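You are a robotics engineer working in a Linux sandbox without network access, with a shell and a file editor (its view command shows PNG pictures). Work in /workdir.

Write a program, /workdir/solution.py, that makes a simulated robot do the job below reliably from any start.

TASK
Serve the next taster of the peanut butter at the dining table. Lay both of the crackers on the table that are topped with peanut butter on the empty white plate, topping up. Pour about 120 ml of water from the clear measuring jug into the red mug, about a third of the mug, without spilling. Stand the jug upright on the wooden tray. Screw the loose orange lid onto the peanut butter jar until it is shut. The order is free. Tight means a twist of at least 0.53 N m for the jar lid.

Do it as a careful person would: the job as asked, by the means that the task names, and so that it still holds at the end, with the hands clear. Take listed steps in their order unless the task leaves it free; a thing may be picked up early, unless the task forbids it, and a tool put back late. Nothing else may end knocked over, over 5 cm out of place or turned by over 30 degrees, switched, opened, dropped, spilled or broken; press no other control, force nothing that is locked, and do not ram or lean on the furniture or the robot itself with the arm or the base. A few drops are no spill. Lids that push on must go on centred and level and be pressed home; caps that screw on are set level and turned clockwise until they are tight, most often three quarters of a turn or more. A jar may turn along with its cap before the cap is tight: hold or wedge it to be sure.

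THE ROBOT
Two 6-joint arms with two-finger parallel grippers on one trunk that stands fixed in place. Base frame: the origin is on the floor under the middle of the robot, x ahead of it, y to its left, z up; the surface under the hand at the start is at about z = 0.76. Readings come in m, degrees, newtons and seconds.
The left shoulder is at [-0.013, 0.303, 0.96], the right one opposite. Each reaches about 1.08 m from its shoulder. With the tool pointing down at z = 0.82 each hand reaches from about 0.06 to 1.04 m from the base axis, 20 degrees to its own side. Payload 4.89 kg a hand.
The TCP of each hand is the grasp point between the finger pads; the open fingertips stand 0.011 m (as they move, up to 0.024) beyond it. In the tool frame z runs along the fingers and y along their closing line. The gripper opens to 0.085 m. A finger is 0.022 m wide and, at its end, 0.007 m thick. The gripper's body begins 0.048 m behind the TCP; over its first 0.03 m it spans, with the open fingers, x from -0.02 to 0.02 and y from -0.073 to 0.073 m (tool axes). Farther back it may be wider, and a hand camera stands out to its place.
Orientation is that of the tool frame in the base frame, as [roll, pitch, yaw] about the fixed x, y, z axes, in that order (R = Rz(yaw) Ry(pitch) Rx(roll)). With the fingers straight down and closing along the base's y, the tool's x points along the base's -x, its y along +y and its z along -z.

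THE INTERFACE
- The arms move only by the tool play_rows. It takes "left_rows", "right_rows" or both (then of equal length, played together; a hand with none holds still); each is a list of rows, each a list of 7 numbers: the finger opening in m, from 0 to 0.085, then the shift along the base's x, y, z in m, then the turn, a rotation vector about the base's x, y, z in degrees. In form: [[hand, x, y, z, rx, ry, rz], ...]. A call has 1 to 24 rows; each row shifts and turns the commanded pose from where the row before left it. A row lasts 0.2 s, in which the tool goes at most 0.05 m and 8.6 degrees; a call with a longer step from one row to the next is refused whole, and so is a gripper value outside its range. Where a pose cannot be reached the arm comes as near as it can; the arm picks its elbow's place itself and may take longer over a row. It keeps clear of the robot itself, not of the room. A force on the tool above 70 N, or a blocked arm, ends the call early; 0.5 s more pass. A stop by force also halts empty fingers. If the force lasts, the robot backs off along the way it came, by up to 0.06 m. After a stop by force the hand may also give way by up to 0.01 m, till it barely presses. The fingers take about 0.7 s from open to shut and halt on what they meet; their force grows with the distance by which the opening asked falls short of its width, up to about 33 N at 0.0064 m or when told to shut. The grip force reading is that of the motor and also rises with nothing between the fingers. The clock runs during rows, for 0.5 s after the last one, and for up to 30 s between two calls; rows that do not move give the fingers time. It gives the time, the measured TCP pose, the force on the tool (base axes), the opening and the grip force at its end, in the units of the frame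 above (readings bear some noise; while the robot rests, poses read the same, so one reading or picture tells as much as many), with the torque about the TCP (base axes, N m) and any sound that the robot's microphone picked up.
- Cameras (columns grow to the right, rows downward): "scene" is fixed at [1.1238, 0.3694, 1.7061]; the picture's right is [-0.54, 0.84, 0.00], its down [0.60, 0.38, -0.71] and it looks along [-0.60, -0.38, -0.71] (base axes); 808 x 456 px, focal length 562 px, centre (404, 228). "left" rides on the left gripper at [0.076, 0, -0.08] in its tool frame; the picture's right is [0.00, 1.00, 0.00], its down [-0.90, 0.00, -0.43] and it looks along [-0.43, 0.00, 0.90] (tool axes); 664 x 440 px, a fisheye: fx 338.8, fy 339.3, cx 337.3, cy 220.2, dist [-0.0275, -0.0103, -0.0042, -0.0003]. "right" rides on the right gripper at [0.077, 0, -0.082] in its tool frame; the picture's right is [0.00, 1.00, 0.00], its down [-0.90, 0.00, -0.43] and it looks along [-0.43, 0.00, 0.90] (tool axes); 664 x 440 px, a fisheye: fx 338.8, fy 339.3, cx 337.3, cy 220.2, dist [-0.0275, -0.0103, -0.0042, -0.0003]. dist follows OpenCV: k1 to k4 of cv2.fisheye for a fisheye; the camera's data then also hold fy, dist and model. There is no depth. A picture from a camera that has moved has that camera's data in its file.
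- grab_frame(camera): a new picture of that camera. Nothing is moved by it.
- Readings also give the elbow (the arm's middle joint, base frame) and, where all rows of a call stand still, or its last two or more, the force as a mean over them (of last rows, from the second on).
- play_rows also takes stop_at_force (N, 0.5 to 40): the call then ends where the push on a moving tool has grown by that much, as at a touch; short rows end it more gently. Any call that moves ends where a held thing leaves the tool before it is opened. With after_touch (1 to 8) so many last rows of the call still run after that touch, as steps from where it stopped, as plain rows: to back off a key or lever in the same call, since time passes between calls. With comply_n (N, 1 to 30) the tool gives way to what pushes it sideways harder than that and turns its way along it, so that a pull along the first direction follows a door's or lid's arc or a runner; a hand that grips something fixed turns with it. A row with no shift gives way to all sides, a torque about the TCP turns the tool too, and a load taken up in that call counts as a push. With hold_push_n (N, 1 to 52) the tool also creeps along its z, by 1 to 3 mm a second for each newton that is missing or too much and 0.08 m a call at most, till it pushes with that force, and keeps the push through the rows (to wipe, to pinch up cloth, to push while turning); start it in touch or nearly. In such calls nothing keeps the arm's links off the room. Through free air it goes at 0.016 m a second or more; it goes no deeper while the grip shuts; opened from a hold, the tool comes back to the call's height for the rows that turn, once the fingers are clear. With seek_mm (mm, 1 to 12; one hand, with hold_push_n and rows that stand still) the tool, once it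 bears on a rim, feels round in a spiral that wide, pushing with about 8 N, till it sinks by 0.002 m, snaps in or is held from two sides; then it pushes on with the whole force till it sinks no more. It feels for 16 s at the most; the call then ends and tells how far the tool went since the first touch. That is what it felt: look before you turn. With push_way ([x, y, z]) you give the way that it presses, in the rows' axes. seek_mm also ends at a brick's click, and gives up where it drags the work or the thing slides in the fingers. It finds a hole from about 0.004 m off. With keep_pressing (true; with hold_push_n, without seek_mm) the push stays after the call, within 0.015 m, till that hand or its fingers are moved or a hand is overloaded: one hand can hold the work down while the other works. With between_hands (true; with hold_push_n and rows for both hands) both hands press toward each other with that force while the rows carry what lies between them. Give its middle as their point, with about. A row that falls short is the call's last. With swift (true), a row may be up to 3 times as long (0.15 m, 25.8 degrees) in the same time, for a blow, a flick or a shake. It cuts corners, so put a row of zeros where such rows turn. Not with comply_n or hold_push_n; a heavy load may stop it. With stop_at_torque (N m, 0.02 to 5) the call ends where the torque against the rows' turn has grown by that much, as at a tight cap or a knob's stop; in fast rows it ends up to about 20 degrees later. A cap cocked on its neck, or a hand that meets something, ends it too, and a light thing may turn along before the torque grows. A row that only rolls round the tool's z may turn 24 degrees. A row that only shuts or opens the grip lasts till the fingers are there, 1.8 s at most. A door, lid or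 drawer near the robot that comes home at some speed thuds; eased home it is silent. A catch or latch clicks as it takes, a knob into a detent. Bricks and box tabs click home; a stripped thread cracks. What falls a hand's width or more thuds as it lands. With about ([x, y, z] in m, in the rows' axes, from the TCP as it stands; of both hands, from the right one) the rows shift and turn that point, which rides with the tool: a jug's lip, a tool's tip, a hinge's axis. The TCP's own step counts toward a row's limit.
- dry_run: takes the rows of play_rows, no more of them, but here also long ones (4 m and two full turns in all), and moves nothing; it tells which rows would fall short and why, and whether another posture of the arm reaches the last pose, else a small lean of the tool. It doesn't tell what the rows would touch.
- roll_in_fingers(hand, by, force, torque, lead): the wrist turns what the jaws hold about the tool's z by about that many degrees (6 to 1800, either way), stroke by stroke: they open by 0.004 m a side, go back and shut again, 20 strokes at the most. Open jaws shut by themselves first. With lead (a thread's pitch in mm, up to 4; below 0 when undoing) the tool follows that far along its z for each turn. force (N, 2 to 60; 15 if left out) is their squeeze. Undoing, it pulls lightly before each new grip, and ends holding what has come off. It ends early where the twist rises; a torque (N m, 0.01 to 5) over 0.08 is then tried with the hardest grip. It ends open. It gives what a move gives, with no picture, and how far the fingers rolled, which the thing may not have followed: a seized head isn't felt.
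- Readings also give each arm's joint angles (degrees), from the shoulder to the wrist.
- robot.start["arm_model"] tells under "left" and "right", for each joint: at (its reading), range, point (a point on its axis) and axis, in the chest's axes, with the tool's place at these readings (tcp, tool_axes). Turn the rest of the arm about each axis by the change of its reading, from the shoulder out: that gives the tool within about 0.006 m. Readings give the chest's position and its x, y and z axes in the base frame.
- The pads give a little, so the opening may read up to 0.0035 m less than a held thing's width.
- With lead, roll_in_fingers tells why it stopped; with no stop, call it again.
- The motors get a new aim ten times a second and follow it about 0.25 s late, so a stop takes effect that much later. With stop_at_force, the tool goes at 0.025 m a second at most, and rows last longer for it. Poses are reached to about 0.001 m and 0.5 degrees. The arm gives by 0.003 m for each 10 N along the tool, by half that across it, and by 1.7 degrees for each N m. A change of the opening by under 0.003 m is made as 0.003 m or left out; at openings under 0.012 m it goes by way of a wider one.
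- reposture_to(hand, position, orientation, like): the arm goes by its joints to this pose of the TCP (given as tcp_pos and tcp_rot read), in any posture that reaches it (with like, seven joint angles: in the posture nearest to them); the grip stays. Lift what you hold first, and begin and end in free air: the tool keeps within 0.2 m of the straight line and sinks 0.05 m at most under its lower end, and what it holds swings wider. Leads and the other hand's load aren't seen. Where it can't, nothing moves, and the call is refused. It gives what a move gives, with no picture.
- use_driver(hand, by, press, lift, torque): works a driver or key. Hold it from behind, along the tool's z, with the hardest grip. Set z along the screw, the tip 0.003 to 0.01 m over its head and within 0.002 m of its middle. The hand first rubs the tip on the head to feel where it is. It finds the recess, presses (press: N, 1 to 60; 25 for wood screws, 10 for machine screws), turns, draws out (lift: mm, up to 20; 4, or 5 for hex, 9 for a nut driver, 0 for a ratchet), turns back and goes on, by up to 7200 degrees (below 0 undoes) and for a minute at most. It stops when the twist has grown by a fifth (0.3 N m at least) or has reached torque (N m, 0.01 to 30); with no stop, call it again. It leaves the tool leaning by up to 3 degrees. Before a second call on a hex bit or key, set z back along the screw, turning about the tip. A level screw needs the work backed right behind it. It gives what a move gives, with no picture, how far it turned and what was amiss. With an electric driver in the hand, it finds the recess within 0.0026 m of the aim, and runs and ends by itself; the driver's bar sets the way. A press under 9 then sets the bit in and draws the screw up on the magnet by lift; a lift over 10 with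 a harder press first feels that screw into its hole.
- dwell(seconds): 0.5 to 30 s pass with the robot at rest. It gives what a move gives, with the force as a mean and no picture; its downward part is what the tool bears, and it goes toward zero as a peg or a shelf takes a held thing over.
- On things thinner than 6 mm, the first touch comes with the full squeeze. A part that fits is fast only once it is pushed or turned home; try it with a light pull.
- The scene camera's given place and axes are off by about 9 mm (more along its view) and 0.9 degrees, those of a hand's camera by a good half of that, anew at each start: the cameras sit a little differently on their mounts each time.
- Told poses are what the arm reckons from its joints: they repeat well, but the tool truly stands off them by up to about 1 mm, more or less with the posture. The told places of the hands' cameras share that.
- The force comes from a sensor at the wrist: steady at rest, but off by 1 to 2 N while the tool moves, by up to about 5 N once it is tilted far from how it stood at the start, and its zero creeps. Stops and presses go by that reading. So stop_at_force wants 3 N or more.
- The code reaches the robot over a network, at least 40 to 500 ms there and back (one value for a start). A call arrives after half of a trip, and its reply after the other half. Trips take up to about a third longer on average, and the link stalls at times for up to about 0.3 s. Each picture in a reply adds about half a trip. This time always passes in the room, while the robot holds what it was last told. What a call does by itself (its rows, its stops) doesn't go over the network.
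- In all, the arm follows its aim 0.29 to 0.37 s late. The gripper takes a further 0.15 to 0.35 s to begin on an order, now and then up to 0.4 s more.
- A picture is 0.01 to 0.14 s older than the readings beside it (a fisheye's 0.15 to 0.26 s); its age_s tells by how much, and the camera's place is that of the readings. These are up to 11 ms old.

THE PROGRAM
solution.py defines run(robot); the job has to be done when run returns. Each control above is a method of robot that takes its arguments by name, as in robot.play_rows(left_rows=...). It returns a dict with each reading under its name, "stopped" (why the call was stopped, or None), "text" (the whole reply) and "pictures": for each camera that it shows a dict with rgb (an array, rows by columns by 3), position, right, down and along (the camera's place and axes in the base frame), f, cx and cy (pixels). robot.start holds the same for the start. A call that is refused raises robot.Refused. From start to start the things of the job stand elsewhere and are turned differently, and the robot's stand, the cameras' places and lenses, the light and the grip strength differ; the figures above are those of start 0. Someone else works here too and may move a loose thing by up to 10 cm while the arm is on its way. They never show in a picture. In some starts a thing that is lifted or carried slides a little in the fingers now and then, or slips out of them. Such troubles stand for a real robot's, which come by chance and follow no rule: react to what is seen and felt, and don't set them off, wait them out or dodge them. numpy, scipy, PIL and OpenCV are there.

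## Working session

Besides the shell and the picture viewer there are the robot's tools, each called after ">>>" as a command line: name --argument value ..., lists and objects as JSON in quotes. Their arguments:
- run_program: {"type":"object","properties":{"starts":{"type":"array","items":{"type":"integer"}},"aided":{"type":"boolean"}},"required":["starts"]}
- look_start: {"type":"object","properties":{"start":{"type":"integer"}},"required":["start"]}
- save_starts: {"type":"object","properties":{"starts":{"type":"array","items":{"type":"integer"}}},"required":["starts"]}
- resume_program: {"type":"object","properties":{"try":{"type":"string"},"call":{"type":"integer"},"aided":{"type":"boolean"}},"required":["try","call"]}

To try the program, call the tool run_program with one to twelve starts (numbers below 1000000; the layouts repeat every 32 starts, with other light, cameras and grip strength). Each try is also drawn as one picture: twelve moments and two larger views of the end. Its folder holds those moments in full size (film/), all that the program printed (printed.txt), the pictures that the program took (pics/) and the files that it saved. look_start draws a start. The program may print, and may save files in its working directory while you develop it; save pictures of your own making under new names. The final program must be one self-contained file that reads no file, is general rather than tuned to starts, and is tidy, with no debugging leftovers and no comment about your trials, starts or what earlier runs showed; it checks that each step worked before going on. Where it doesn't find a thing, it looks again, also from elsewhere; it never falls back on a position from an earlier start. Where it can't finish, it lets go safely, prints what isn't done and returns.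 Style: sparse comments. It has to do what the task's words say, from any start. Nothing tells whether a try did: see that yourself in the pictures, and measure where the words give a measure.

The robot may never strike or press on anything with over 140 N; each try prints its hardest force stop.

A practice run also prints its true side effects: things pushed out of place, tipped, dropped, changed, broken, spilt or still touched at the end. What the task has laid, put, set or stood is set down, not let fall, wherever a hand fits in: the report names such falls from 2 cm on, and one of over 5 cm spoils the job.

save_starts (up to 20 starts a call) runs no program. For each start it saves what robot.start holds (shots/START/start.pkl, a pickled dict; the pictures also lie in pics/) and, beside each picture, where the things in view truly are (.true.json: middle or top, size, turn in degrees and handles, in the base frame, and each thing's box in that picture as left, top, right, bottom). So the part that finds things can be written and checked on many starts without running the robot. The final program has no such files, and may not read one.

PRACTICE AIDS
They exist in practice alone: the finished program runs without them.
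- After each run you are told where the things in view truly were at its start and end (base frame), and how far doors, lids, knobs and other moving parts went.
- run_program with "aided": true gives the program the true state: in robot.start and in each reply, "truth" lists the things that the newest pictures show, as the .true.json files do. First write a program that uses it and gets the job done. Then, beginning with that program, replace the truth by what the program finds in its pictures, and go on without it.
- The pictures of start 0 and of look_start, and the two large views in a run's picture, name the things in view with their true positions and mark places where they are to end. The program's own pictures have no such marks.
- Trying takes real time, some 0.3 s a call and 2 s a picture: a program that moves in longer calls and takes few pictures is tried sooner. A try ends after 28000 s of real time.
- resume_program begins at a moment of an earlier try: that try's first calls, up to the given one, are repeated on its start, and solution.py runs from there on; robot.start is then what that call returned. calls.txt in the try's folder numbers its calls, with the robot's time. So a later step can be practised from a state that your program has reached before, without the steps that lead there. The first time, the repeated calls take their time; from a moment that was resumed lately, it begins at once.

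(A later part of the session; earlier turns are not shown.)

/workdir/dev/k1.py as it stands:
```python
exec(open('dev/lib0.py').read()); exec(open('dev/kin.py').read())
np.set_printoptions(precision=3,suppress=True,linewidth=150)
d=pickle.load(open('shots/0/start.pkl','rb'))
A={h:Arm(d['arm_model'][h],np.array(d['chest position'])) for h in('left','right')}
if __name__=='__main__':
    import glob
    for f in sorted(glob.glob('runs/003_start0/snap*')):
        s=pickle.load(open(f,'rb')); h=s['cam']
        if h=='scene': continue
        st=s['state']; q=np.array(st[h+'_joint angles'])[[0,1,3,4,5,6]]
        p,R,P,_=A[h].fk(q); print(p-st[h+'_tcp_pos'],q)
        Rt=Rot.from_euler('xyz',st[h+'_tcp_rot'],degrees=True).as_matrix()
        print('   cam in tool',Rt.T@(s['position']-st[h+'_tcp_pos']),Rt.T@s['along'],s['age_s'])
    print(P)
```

```bash
cd /workdir; ls; ls dev runs; wc -l dev/*.py
```

```text
dev
out
pics
runs
shots
solution.py
start0
dev:
c1.py
c2.py
c3.py
c4.py
c5.py
e1.py
e2.py
e3.py
e4.py
e5.py
e6.py
fake.py
k1.py
k2.py
kin.py
lib0.py
lib1.py
mont.py
ms.py
t2.py
tab.py
vis0.py

runs:
003_start0
004_start0
005_start0
006_start0
007_start0
008_start0
009_start0
010_start0
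    7 dev/c1.py
   20 dev/c2.py
   17 dev/c3.py
   30 dev/c4.py
   28 dev/c5.py
   30 dev/e1.py
   31 dev/e2.py
   47 dev/e3.py
   50 dev/e4.py
   16 dev/e5.py
   48 dev/e6.py
   21 dev/fake.py
   14 dev/k1.py
    3 dev/k2.py
   39 dev/kin.py
   49 dev/lib0.py
   45 dev/lib1.py
   10 dev/mont.py
   11 dev/ms.py
   15 dev/t2.py
   16 dev/tab.py
   79 dev/vis0.py
  626 total
```

```bash
cd /workdir; cat dev/lib0.py dev/kin.py dev/lib1.py dev/vis0.py
```

```text
import pickle, time
import numpy as np, cv2
from scipy.spatial.transform import Rotation as Rot

def rv(v): return Rot.from_rotvec(np.radians(v)).as_matrix()
def rz(a): return rv([0,0,a])
def unit(v):
    v=np.asarray(v,float); return v/np.linalg.norm(v)
DOWN=np.diag([-1.,1,-1])
def frame(z,x):
    z=unit(z); x=unit(np.asarray(x,float)-z*np.dot(x,z)); return np.column_stack([x,np.cross(z,x),z])

class Bot:
    def __init__(s,robot):
        s.r=robot; s.st=robot.start; s.n=0
        s.grip={h:min(.085,robot.start[h+'_grip_width']) for h in('left','right')}
        s.truth=list(robot.start.get('truth',[]) or [])
    def pose(s,h):
        return np.array(s.st[h+'_tcp_pos']),Rot.from_euler('xyz',s.st[h+'_tcp_rot'],degrees=True).as_matrix()
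    def rows(s,h,rows,**k):
        for i in range(0,len(rows),24):
            t=time.time()
            s.st=s.r.play_rows(**{h+'_rows':[[float(x) for x in r] for r in rows[i:i+24]]},**k)
            s.grip[h]=rows[min(i+23,len(rows)-1)][0]
            if s.st['stopped']: print('STOP',s.st['stopped'][:90]); break
        return s.st
    def move(s,h,p=None,R=None,step=.04,turn=8,**k):
        p0,R0=s.pose(h)
        d=np.zeros(3) if p is None else np.asarray(p)-p0
        w=np.zeros(3) if R is None else Rot.from_matrix(R@R0.T).as_rotvec(degrees=True)
        n=max(1,int(np.ceil(max(np.linalg.norm(d)/step,np.linalg.norm(w)/turn))))
        return s.rows(h,[[s.grip[h],*(d/n),*(w/n)]]*n,**k)
    def setgrip(s,h,g,n=3):
        return s.rows(h,[[g,0,0,0,0,0,0]]*n)
    def snap(s,c,tag=''):
        r=s.r.grab_frame(camera=c)
        d=dict(r['pictures'][c]); d['state']={k:v for k,v in s.st.items() if k not in('pictures','arm_model')}; d['truth']=r.get('truth'); d['cam']=c
        s.n+=1; pickle.dump(d,open(f'snap_{s.n:02d}_{c}_{tag}.pkl','wb'))
        return d
    def thing(s,name):
        return [t for t in s.truth if t['name']==name]
    def look(s,h,target,dist,along,x):
        """put the camera dist from target, looking along `along`; x = rough direction of tool x"""
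        along=unit(along)
        Rc=frame(along,x)
        Rct=frame([-.43,0,.9],[1,0,0])
        R=Rc@Rct.T
        p=np.asarray(target)-along*dist-R@np.array([.076,0,-.08])
        s.move(h,p,R)
class Arm:
    def __init__(s, model, chest):
        k=[0,1,3,4,5,6]
        s.q0=np.array(model['at'])[k]; s.lim=np.array(model['range'])[k]
        s.pt=np.array(model['point'])[k]+chest
        ax=np.array(model['axis'])[k]; s.ax=ax/np.linalg.norm(ax,axis=1)[:,None]
        s.p0=np.array(model['tcp'])+chest
        s.R0=Rot.from_matrix(np.array(model['tool_axes']).T).as_matrix()
    def fk(s,q):
        Rs=Rot.from_rotvec(s.ax*np.radians(np.asarray(q)-s.q0)[:,None]).as_matrix()
        R=np.eye(3); t=np.zeros(3); P=[];A=[]
        for i in range(6):
            P.append(R@s.pt[i]+t); A.append(R@s.ax[i])
            t=R@(s.pt[i]-Rs[i]@s.pt[i])+t; R=R@Rs[i]
        return R@s.p0+t,R@s.R0,np.array(P),np.array(A)
    def ik(s,p,R,q,n=30):
        q=np.array(q,float)
        for _ in range(n):
            p1,R1,P,A=s.fk(q)
            e=np.r_[p-p1,Rot.from_matrix(R@R1.T).as_rotvec()*.3]
            if np.linalg.norm(e)<1e-4: return q
            J=np.vstack([np.cross(A,p1-P).T,A.T*.3])
            dq=np.degrees(np.linalg.solve(J.T@J+1e-5*np.eye(6),J.T@e))
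            q+=dq*min(1,20/np.abs(dq).max())
        return None
    def margin(s,q): return min((q-s.lim[:,0]).min(),(s.lim[:,1]-q).min())
    def trace(s,poses,q):
        out=[]
        for p,R in poses:
            q1=s.ik(p,R,q)
            if q1 is None or s.margin(q1)<1.5 or np.abs(q1-q).max()>40: return None
            q=q1; out.append(q)
        return np.array(out)

def line(p0,R0,p1,R1,step=.04,turn=8.,far=False):
    w=Rot.from_matrix(R1@R0.T).as_rotvec(degrees=True); a=np.linalg.norm(w)
    if far and a>1: w=w*(a-360)/a
    n=max(1,int(np.ceil(max(np.linalg.norm(p1-p0)/step,np.linalg.norm(w)/turn))))
    return [(p0+(p1-p0)*i/n,rv(w*i/n)@R0) for i in range(1,n+1)]
np.set_printoptions(precision=4,suppress=True,linewidth=170)
def hv(a): return np.array([np.cos(np.radians(a)),np.sin(np.radians(a)),0.])
Z=np.array([0,0,1.])
class Bot2(Bot):
    def __init__(s,robot):
        super().__init__(robot)
        m=robot.start.get('arm_model') or MODEL
        s.arm={h:Arm(m[h],np.array([0,0,.96])) for h in('left','right')}
        s.cache={}
    def q(s,h): return np.array(s.st[h+'_joint angles'])[[0,1,3,4,5,6]]
    def follow(s,h,poses,g=None,hold=0,**k):
        p0,R0=s.pose(h); rows=[]; g=s.grip[h] if g is None else g
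        for p,R in poses:
            rows.append([g,*(p-p0),*Rot.from_matrix(R@R0.T).as_rotvec(degrees=True)]); p0,R0=p,R
        rows+=[[g,0,0,0,0,0,0]]*hold
        r=s.rows(h,rows,**k)
        for key in r:
            if 'reach' in key: print('REACH',key,r[key])
        return r
    def move(s,h,p=None,R=None,step=.04,turn=8,g=None,hold=0,**k):
        p0,R0=s.pose(h); p=p0 if p is None else np.asarray(p,float); R=R0 if R is None else R
        for far in(False,True):
            poses=line(p0,R0,p,R,step,turn,far)
            if s.arm[h].trace(poses,s.q(h)) is not None: break
        else:
            print('NO PATH',h,p); raise RuntimeError('no path')
        return s.follow(h,poses,g,hold,**k)
    def jmove(s,h,q1,hold=0,step=.04,turn=8):
        q0=s.q(h); a=s.arm[h]; n=2
        while True:
            poses=[a.fk(q0+(q1-q0)*i/n)[:2] for i in range(n+1)]
            if all(np.linalg.norm(b[0]-c[0])<step and Rot.from_matrix(b[1]@c[1].T).magnitude()<np.radians(turn) for b,c in zip(poses,poses[1:])): break
            n+=2
        return s.follow(h,poses[1:],hold=hold)
    def snap(s,c,tag='',wait=True):
        if wait: s.st=s.r.dwell(seconds=.5)
        return super().snap(c,tag)
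    def tr(s,*names):
        return [(t['name'],t['centre'],t.get('yaw'),t.get('tilt')) for t in s.st.get('truth',[]) if t['name'] in names]
    def show(s,h,tag=''):
        st=s.st; print(f"{tag:12s} t={st['clock']} p={st[h+'_tcp_pos']} F={st.get(h+'_mean force',st[h+'_force'])} M={st[h+'_moment']} w={st[h+'_grip_width']} gf={st[h+'_grasp_force']}",[ (k,v) for k,v in st.items() if not k.startswith(('stopped','left_','right_','chest','left joints','right joints')) and k not in('text','clock','truth','pictures') and v])
    def campose(s,target,dist,along,x):
        along=unit(along); R=frame(along,x)@frame([-.43,0,.9],[1,0,0]).T
        return np.asarray(target)-along*dist-R@np.array([.076,0,-.08]),R
MODEL={'left': {'at': [32.14, 11.05, 0.0, 77.4, 88.54, 90.06, 32.16], 'range': [[-170.0, 170.0], [-95.0, 112.0], [0.0, 0.0], [2.0, 164.0], [-66.0, 273.0], [-170.0, 170.0], [-175.0, 175.0]], 'point': [[0.06, 0.42, 0.0], [-0.0134, 0.3032, 0.0], [-0.0134, 0.3032, 0.0], [0.1253, 0.3707, 0.4171], [0.4571, 0.1622, 0.4277], [0.3895, 0.0547, 0.4277], [0.4743, 0.0015, 0.3278]], 'axis': [[0.0, 0.0, -1.0], [0.5321, 0.8467, 0.0], [0.0, 0.0, 0.0], [0.5321, 0.8467, 0.0], [-0.5321, -0.8467, 0.0], [0.8467, -0.5321, 0.0014], [-0.0017, -0.0001, 1.0]], 'slides': [False, False, False, False, False, False, False], 'tcp': [0.4746, 0.0015, 0.1858], 'tool_axes': [[-1.0, -0.0002, -0.0017], [-0.0002, 1.0, 0.0001], [0.0017, 0.0001, -1.0]]}, 'right': {'at': [-29.03, -12.41, 0.0, 94.28, 81.89, 90.01, -29.01], 'range': [[-170.0, 170.0], [-95.0, 112.0], [0.0, 0.0], [2.0, 164.0], [-66.0, 273.0], [-170.0, 170.0], [-175.0, 175.0]], 'point': [[0.06, -0.42, 0.0], [0.127, -0.2993, 0.0], [0.127, -0.2993, 0.0], [-0.0165, -0.3695, 0.4151], [0.3228, -0.5579, 0.4705], [0.3844, -0.4468, 0.4705], [0.4719, -0.4954,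 0.3706]], 'axis': [[0.0, 0.0, 1.0], [0.4853, 0.8744, 0.0], [0.0, 0.0, 0.0], [0.4853, 0.8744, 0.0], [-0.4853, -0.8744, 0.0], [-0.8744, 0.4853, -0.0004], [0.0002, -0.0004, -1.0]], 'slides': [False, False, False, False, False, False, False], 'tcp': [0.4719, -0.4954, 0.2285], 'tool_axes': [[-1.0, 0.0004, -0.0002], [0.0004, 1.0, -0.0004], [0.0002, -0.0004, -1.0]]}}
from scipy.optimize import least_squares
TABLE=0.76
class View:
    def __init__(s,pic,fix=np.zeros(6)):
        s.rgb=pic['rgb']; s.f=np.array([pic['f'],pic.get('fy',pic['f'])]); s.c=np.array([pic['cx'],pic['cy']])
        s.k=pic.get('dist') if pic.get('model')=='fisheye' else None
        s.R0=Rot.from_matrix(np.column_stack([pic['right'],pic['down'],pic['along']])).as_matrix(); s.p0=np.array(pic['position'],float)
        s.mount(fix)
        h,w=s.rgb.shape[:2]
        s.ok=np.ones((h,w),np.uint8)
        if s.k is not None:
            v,u=np.mgrid[:h,:w]; s.ok[np.hypot(u-s.c[0],v-s.c[1])>335]=0
            for sg in(-1,1):
                poly=np.array([[85,255],[150,255],[250,335],[320,440],[0,440],[0,385],[85,385]])*[sg,1]+[s.c[0],0]
                cv2.fillPoly(s.ok,[poly.astype(np.int32)],0)
    def mount(s,fix):
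        s.p=s.p0+s.R0@fix[:3]; s.R=s.R0@rv(fix[3:])
    def bend(s,t):
        t2=t*t; k=s.k
        return t*(1+t2*(k[0]+t2*(k[1]+t2*(k[2]+t2*k[3]))))
    def project(s,P):
        c=(P-s.p)@s.R
        if s.k is None: return c[...,:2]/np.maximum(c[...,2:],1e-3)*s.f+s.c
        r=np.hypot(c[...,0],c[...,1])+1e-9
        t=np.minimum(np.arctan2(r,c[...,2]),1.35)
        return c[...,:2]*(s.bend(t)/r)[...,None]*s.f+s.c
    def bearing(s,uv):
        m=(np.asarray(uv,float)-s.c)/s.f
        if s.k is None: return np.concatenate([m,np.ones_like(m[...,:1])],-1)
        r=np.hypot(m[...,0],m[...,1])+1e-9; t=r.copy()
        for _ in range(12): t=t+r-s.bend(t)
        return np.concatenate([m*(np.sin(t)/r)[...,None],np.cos(t)[...,None]],-1)
    def on_plane(s,uv,z):
        d=s.bearing(uv)@s.R.T
        return s.p+d*((z-s.p[2])/d[...,2])[...,None]
    def ortho(s,x0,x1,y0,y1,z,res):
        X,Y=np.meshgrid(np.arange(x0,x1-1e-9,res),np.arange(y0,y1-1e-9,res),indexing='ij')
        uv=s.project(np.stack([X,Y,np.full_like(X,z)],-1)).astype(np.float32)
        return cv2.remap(s.rgb,uv,None,cv2.INTER_LINEAR),cv2.remap(s.ok,uv,None,cv2.INTER_NEAREST)>0

def calibrate(views,box,verbose=False):
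    fix=np.zeros(6); res=.001; H=16
    for reach in(22,4):
        maps=[]
        for v in views:
            v.mount(fix)
            im,ok=v.ortho(*box,TABLE,res)
            g=np.log(im.astype(np.float32).mean(2)+12)
            g=cv2.GaussianBlur(g,(0,0),1.)-cv2.GaussianBlur(g,(0,0),6)
            maps.append((g,cv2.erode(ok.astype(np.uint8),np.ones((2*H+9,)*2,np.uint8),borderValue=0)))
        pairs=[]
        for i in range(len(views)):
            for j in range(i):
                (a,ma),(b,mb)=maps[i],maps[j]
                m=ma&mb; B=H+reach+1; m[:B]=m[-B:]=0; m[:,:B]=m[:,-B:]=0
                pts=cv2.goodFeaturesToTrack(np.clip(a,-.15,.15),200,.01,14,mask=m,blockSize=13)
                A=[];Bq=[]
                for c,r in ([] if pts is None else pts.reshape(-1,2).astype(int)):
                    sc=cv2.matchTemplate(b[r-H-reach:r+H+reach+1,c-H-reach:c+H+reach+1],a[r-H:r+H+1,c-H:c+H+1],cv2.TM_CCOEFF_NORMED)
                    y,x=np.unravel_index(sc.argmax(),sc.shape)
                    if sc[y,x]<.85 or min(x,y)==0 or max(x,y)==2*reach: continue
                    sub=lambda l,m,r:.5*(l-r)/(l-2*m+r-1e-9)
                    A.append((r,c)); Bq.append((r+y-reach+sub(*sc[y-1:y+2,x]),c+x-reach+sub(*sc[y,x-1:x+2])))
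                if not A: continue
                w=lambda p:np.c_[np.array(p)*res+[box[0],box[2]],np.full(len(p),TABLE)]
                pairs.append((i,j,views[i].bearing(views[i].project(w(A))),views[j].bearing(views[j].project(w(Bq)))))
        def resid(x):
            for v in views: v.mount(x*[.001,.001,.001,1,1,1])
            out=[]
            def hit(v,b):
                d=b@v.R.T; return v.p[:2]+d[:,:2]*((TABLE-v.p[2])/d[:,2:])
            for i,j,a,b in pairs: out.append((hit(views[i],a)-hit(views[j],b)).ravel()*1000)
            return np.concatenate(out+[x*[.05,.05,.05,.5,.5,.5]])
        x=fix/[.001,.001,.001,1,1,1]
        for sc in((3,1,.4) if reach>10 else (.3,)):
            sol=least_squares(resid,x,loss='cauchy',f_scale=sc); x=sol.x
        fix=x*[.001,.001,.001,1,1,1]; r=resid(x)[:-6]
        if verbose: print(len(r)//2,'pairs, median',np.median(np.abs(r)).round(3),'inl',(np.abs(r)<.7).mean().round(2),x.round(2),np.sqrt(np.diag(np.linalg.inv(sol.jac.T@sol.jac))).round(2)*.25)
    return fix
```

```bash
cd /workdir; cat dev/e6.py dev/c4.py dev/c5.py dev/fake.py dev/ms.py dev/tab.py; ls runs/010_start0
```

```text
def run(robot):
    b=Bot2(robot); L='left'
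    def F(sec=1):
        b.st=robot.dwell(seconds=sec); return b.st['left_mean force'][2]
    hd=58; ax=np.array([.404,-.119,.76])-.0135*hv(hd); mug=np.array([.263,.11,.76])-.019*hv(-115)
    b.move('right',[.6,-.45,1.1])
    def views(tag):
        for nm,c,z,d,lst in(('jug',ax,.145,.22,((0,0),(0,30),(70,25),(-90,30))),('mug',mug,.095,.17,((0,0),(0,20),(90,20),(-90,20)))):
            for a,pitch in lst:
                al=hv(a)*np.sin(np.radians(pitch))-Z*np.cos(np.radians(pitch))
                pc,Rc=b.campose(c+z*Z,d,al,-hv(a))
                b.move(L,[*pc[:2],1.03],Rc,g=.085); b.move(L,pc,Rc); b.snap(L,f'{tag}_{nm}{a}_{pitch}'); b.move(L,[*pc[:2],1.03])
    views('dry')
    G=ax+.0775*hv(hd)+.118*Z
    R=frame(-Z-np.tan(np.radians(3.5))*hv(hd),hv(hd+90))
    b.move(L,G+.1*Z,R,g=.07)
    b.move(L,G,step=.02,hold=2)
    def cycles(n):
        out=[]
        for i in range(n):
            e=F(); b.setgrip(L,0,5); p,_=b.pose(L); b.move(L,p+.02*Z,step=.005); w=F()
            b.move(L,p-.003*Z,step=.004,stop_at_force=6); b.setgrip(L,.07,4); b.move(L,G); out.append(round((e+F())/2-w,2))
        print('weights',out,np.mean(out),b.tr('measuring jug'))
    cycles(4)
    b.setgrip(L,0,5); b.move(L,G+.04*Z,step=.006)
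    Rj=rz(hd+180); lip=ax+Rj@[.073,0,.145]
    Rtj=Rj.T@R; off=Rj.T@(G-lip)
    def tool(lipw,az,th):
        J=rz(az)@rv([0,th,0]); return lipw+J@off,J@Rtj
    az=82
    def at(th):
        k=np.clip(th/48,0,1)
        return tool(mug-hv(az)*(.0+.08*(1-k))+Z*(.185-.06*k),az,th)
    p,Rr=at(0)
    via=[*((G[:2]+p[:2])/2+[.03,-.05]),p[2]]
    b.move(L,via,step=.015); b.move(L,p,Rr,step=.015,turn=5)
    def tilt(a,c,rate):
        n=int(np.ceil(abs(c-a)/rate)); b.follow(L,[at(a+(c-a)*i/n) for i in range(1,n+1)])
    tilt(0,48,3); print('48',F(),F())
    tilt(48,59,3); t0=b.st['clock']
    for i in range(14):
        f=F(.5); print(round(b.st['clock']-t0,1),f,end=' | ')
    print(b.tr('measuring jug'))
    tilt(59,48,4); print('48',F(),F()); tilt(48,0,3)
    b.move(L,via,R,step=.015,turn=5); b.move(L,G+.04*Z,step=.015); b.move(L,G-.003*Z,step=.004,stop_at_force=6); b.setgrip(L,.07,4); b.move(L,G)
    cycles(4)
    b.move(L,G+.15*Z)
    views('wet')
exec(open('dev/c3.py').read().split("ims=[]")[0])
from scipy.ndimage import gaussian_filter1d as g1
V=[View(s,fl) for s in S[1:]]
def ringscore(c,r,z,sig):
    tot=0
    for v in V:
        a=np.arange(0,360,4.); D=np.stack([np.cos(np.radians(a)),np.sin(np.radians(a)),0*a],-1)
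        P=np.array([c[0],c[1],z])+r*D
        k=(.855-z)/(v.p[2]-z); vis=np.linalg.norm((P+(v.p-P)*k)[:,:2]-mug[:2],axis=1)<.034
        f=lambda d:cv2.remap(v.f32,v.project(P+d*D)[None].astype(np.float32),None,cv2.INTER_LINEAR)[0]
        tot+=np.clip((f(-.0008)-f(.0008))[vis],-.08,.08).sum()
    return tot
for v in V:
    l=np.log(cv2.GaussianBlur(v.rgb.astype(np.float32),(0,0),.8)+5); v.f32=l[...,2]-l[...,0]
from scipy.optimize import minimize
for z0 in(.79,.797,.803):
    r=minimize(lambda x:-ringscore(x[:2]/1e3,x[2]/1e3,x[3]/1e3,0),np.r_[mug[:2],.034,z0]*1e3,method='Nelder-Mead',options=dict(initial_simplex=np.r_[mug[:2],.034,z0]*1e3+np.vstack([np.zeros(4),np.eye(4)])))
    print(r.x,r.fun,mug)
ax=np.array([.351,.377,.7685])-.0135*hv(6)
ims=[]
for s in S[:4]:
    v=View(s,fl); az=np.degrees(np.arctan2(*(v.p-ax)[1::-1]))
    A_,H=np.meshgrid(np.arange(-100,100,.5)+az,np.arange(.1,-.005,-.0002))
    r=.0485+H*.065
    P=ax+np.stack([r*np.cos(np.radians(A_)),r*np.sin(np.radians(A_)),H],-1)
    im=cv2.remap(v.rgb,v.project(P).astype(np.float32),None,cv2.INTER_CUBIC)[:,:,::-1].copy()
    im=np.clip(im*1.6,0,255).astype(np.uint8)
    for h in range(0,100,10): cv2.putText(im,f'- {h}',(0,int((100-h)*5)+4),0,.4,(0,255,0))
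    ims.append(im)
cv2.imwrite('out/a.png',np.hstack(ims))
exec(open('dev/c3.py').read().split("ims=[]")[0])
from scipy.optimize import minimize
def fit(V,c,z0s,r0,tag):
    for v in V:
        l=np.log(cv2.GaussianBlur(v.rgb.astype(np.float32),(0,0),.7)+5); v.f32=l[...,0]
    a=np.arange(0,360,3.); D=np.stack([np.cos(np.radians(a)),np.sin(np.radians(a)),0*a],-1)
    def score(x):
        tot=0
        for v in V:
            P=np.array([x[0],x[1],x[3]])/1e3+x[2]/1e3*D
            f=lambda d:cv2.remap(v.f32,v.project(P+d*D)[None].astype(np.float32),None,cv2.INTER_LINEAR)[0]
            tot+=np.clip(np.abs(f(.001)-f(-.001)),0,.2).sum()
        return -tot
    best=None
    for z0 in z0s:
        x=np.r_[c[:2],r0,z0]*1e3
        r=minimize(score,x,method='Nelder-Mead',options=dict(initial_simplex=x+np.vstack([np.zeros(4),np.eye(4)])))
        print(tag,r.x,r.fun)
        if best is None or r.fun<best.fun: best=r
    x=best.x/1e3; ims=[]
    for v in V:
        im=v.ortho(x[0]-.08,x[0]+.08,x[1]-.08,x[1]+.08,x[3],.0004)[0][:,:,::-1].copy()
        for d in D[::3]: cv2.circle(im,(int(round(200+d[1]*x[2]/.0004)),int(round(200+d[0]*x[2]/.0004))),1,(0,255,0),-1)
        ims.append(im[:400,:400])
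    return np.hstack(ims)
a=fit([View(s,fl) for s in (S0[0],S0[1],S0[3],S0[4])],np.array([.404,-.119,0])-.0135*hv(58),(.812,.816,.82),.05,'before')
b=fit([View(s,fl) for s in S[:4]],np.array([.351,.377,.7685])-.0135*hv(6),(.808,.812,.816),.05,'after')
cv2.imwrite('out/a.png',np.vstack([a,b]))
# kinematics-only stand-in for the robot
import sys,os; os.chdir('/workdir')
src=open('solution.py').read(); exec(src)
class Fake:
    class Refused(Exception): pass
    def __init__(s,n=0):
        s.start=pickle.load(open(f'shots/{n}/start.pkl','rb')); s.st=dict(s.start)
        s.arm={h:Arm(s.start['arm_model'][h],np.array([0,0,.96])) for h in('left','right')}; s.qq={h:s.arm[h].q0.copy() for h in s.arm}
    def play_rows(s,**k):
        for h in s.arm:
            if h+'_rows' not in k: continue
            p,R=s.arm[h].fk(s.qq[h])[:2]
            for r in k[h+'_rows']:
                p=p+r[1:4]; R=rv(r[4:])@R; q=s.arm[h].ik(p,R,s.qq[h])
                assert q is not None and s.arm[h].margin(q)>0,(h,p,q,s.qq[h]); s.qq[h]=q
            s.st[h+'_tcp_pos']=list(p.round(4)); s.st[h+'_tcp_rot']=list(Rot.from_matrix(R).as_euler('xyz',degrees=True)); s.st[h+'_joint angles']=list(np.insert(q,2,0))
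            if '-v' in sys.argv: print(h,p.round(3),q.round(0),'w1',s.arm[h].fk(q)[2][3].round(2))
        return dict(s.st)
    def dwell(s,seconds): return {**s.st,'left_mean force':[0,0,0],'right_mean force':[0,0,0]}
Bot2.tr=lambda *a:[(0,np.zeros(3),0,0)]; Bot2.snap=lambda *a,**k:None; Bot2.show=lambda *a,**k:None
run(Fake())
import sys, pickle, glob, numpy as np, cv2
# ms.py out cols scale files...
out=sys.argv[1]; cols=int(sys.argv[2]); sc=float(sys.argv[3]); ims=[]
for f in sys.argv[4:]:
    im=pickle.load(open(f,'rb'))['rgb'][:,:,::-1].copy() if f.endswith('pkl') else cv2.imread(f)
    im=cv2.resize(im,None,fx=sc,fy=sc,interpolation=cv2.INTER_CUBIC if sc>1 else cv2.INTER_AREA)
    cv2.putText(im,f.split('/')[-1][:-4],(5,18),0,.55,(0,255,0),1); ims.append(im)
H=max(i.shape[0] for i in ims); W=max(i.shape[1] for i in ims)
ims=[cv2.copyMakeBorder(i,0,H-i.shape[0],0,W-i.shape[1],0) for i in ims]
while len(ims)%cols: ims.append(ims[0]*0)
cv2.imwrite(out,np.vstack([np.hstack(ims[i:i+cols]) for i in range(0,len(ims),cols)]))
import json, pickle, numpy as np
from collections import defaultdict
def truth(s):
    out=[]
    for c in ['scene','left','right']:
        for t in json.load(open(f'/workdir/shots/{s}/pics/000_{c}.true.json'))['things']:
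            if not any(o['name']==t['name'] and o['centre']==t['centre'] for o in out): out.append(t)
    return out
if __name__=='__main__':
    by=defaultdict(list)
    for s in range(32):
        for t in truth(s): by[t['name']].append((s,t))
    print({k:len(v) for k,v in by.items()})
    for n in ['measuring jug','mug','peanut butter jar','snack plate','wooden tray','topped cracker']:
        print(n)
        for s,t in by[n]: print(' ',s,*t['centre'],'|',*t['size'],'|',t['yaw'],t['foot_top_z'][0],t.get('handles','') if n!='wooden tray' else '')
calls.txt
film
film.png
pics
printed.txt
snap_01_left_dry_jug0_0.pkl
snap_02_left_dry_jug0_30.pkl
snap_03_left_dry_jug70_25.pkl
snap_04_left_dry_jug-90_30.pkl
snap_05_left_dry_mug0_0.pkl
snap_06_left_dry_mug0_20.pkl
snap_07_left_dry_mug90_20.pkl
snap_08_left_dry_mug-90_20.pkl
snap_09_left_wet_jug0_0.pkl
snap_10_left_wet_jug0_30.pkl
snap_11_left_wet_jug70_25.pkl
snap_12_left_wet_jug-90_30.pkl
snap_13_left_wet_mug0_0.pkl
snap_14_left_wet_mug0_20.pkl
snap_15_left_wet_mug90_20.pkl
snap_16_left_wet_mug-90_20.pkl
solution.py
```

```bash
cd /workdir; cat dev/c3.py; cat runs/010_start0/printed.txt | tail -30; python3 dev/ms.py out/a.png 4 0.7 runs/010_start0/snap_*.pkl
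```

```text
exec(open('dev/k1.py').read().split("if __name__")[0]); exec(open('dev/vis0.py').read()); exec(open('dev/lib1.py').read())
import glob
S=[pickle.load(open(f,'rb')) for f in sorted(glob.glob('runs/009_start0/snap*'))]
S0=[pickle.load(open(f,'rb')) for f in sorted(glob.glob('runs/003_start0/snap*left*'))]
fl=calibrate([View(s) for s in S[1:]+S0[:3]],(.18,.7,-.35,.3),True)
mug=np.array([.263,.11,.76])-.019*hv(-115)
ims=[]
for s in S[1:]+[S0[3]]:
    v=View(s,fl); az=np.degrees(np.arctan2(*(mug-v.p)[1::-1]))
    A_,H=np.meshgrid(np.arange(-100,100,.9)+az,np.arange(.1,-.005,-.0002))
    P=mug+np.stack([.035*np.cos(np.radians(A_)),.035*np.sin(np.radians(A_)),H],-1)
    im=cv2.remap(v.rgb,v.project(P).astype(np.float32),None,cv2.INTER_CUBIC)[:,:,::-1].copy()
    im=np.clip(im*1.6,0,255).astype(np.uint8)
    for h in range(0,100,10): cv2.putText(im,f'- {h}',(0,int((100-h)*5)+4),0,.4,(0,255,0))
    ims.append(im)
top=cv2.resize(View(S[1],fl).ortho(mug[0]-.05,mug[0]+.05,mug[1]-.05,mug[1]+.05,.855,.0002)[0][:,:,::-1],(525,525))
cv2.imwrite('out/a.png',np.hstack(ims[1:]+[top[:ims[0].shape[0]]]))
STOP stopped in row 6 (left hand): the force on the tool changed by as much as was asked; the c
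STOP stopped in row 6 (left hand): the force on the tool changed by as much as was asked; the c
STOP stopped in row 6 (left hand): the force on the tool changed by as much as was asked; the c
STOP stopped in row 6 (left hand): the force on the tool changed by as much as was asked; the c
weights [6.47, 5.86, 6.23, 6.31] 6.2175 [('measuring jug', [0.404, -0.118, 0.832], 58.0, 0)]
48 -4.54 -4.49
1.1 -4.6 | 2.2 -4.4 | 3.3 -4.29 | 4.4 -4.25 | 5.6 -4.15 | 6.7 -4.08 | 7.8 -4.09 | 8.9 -4.06 | 10.0 -4.14 | 11.1 -4.12 | 12.3 -4.05 | 13.4 -4.07 | 14.5 -4.05 | 15.6 -4.02 | [('measuring jug', [0.256, 0.021, 0.924], -98.0, 59)]
48 -3.62 -3.59
STOP stopped in row 11 (left hand): the force on the tool changed by as much as was asked; the 
STOP stopped in row 6 (left hand): the force on the tool changed by as much as was asked; the c
STOP stopped in row 6 (left hand): the force on the tool changed by as much as was asked; the c
STOP stopped in row 6 (left hand): the force on the tool changed by as much as was asked; the c
STOP stopped in row 6 (left hand): the force on the tool changed by as much as was asked; the c
weights [5.16, 5.41, 4.8, 5.16] 5.1325 [('measuring jug', [0.403, -0.119, 0.832], 61.0, 0)]
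```

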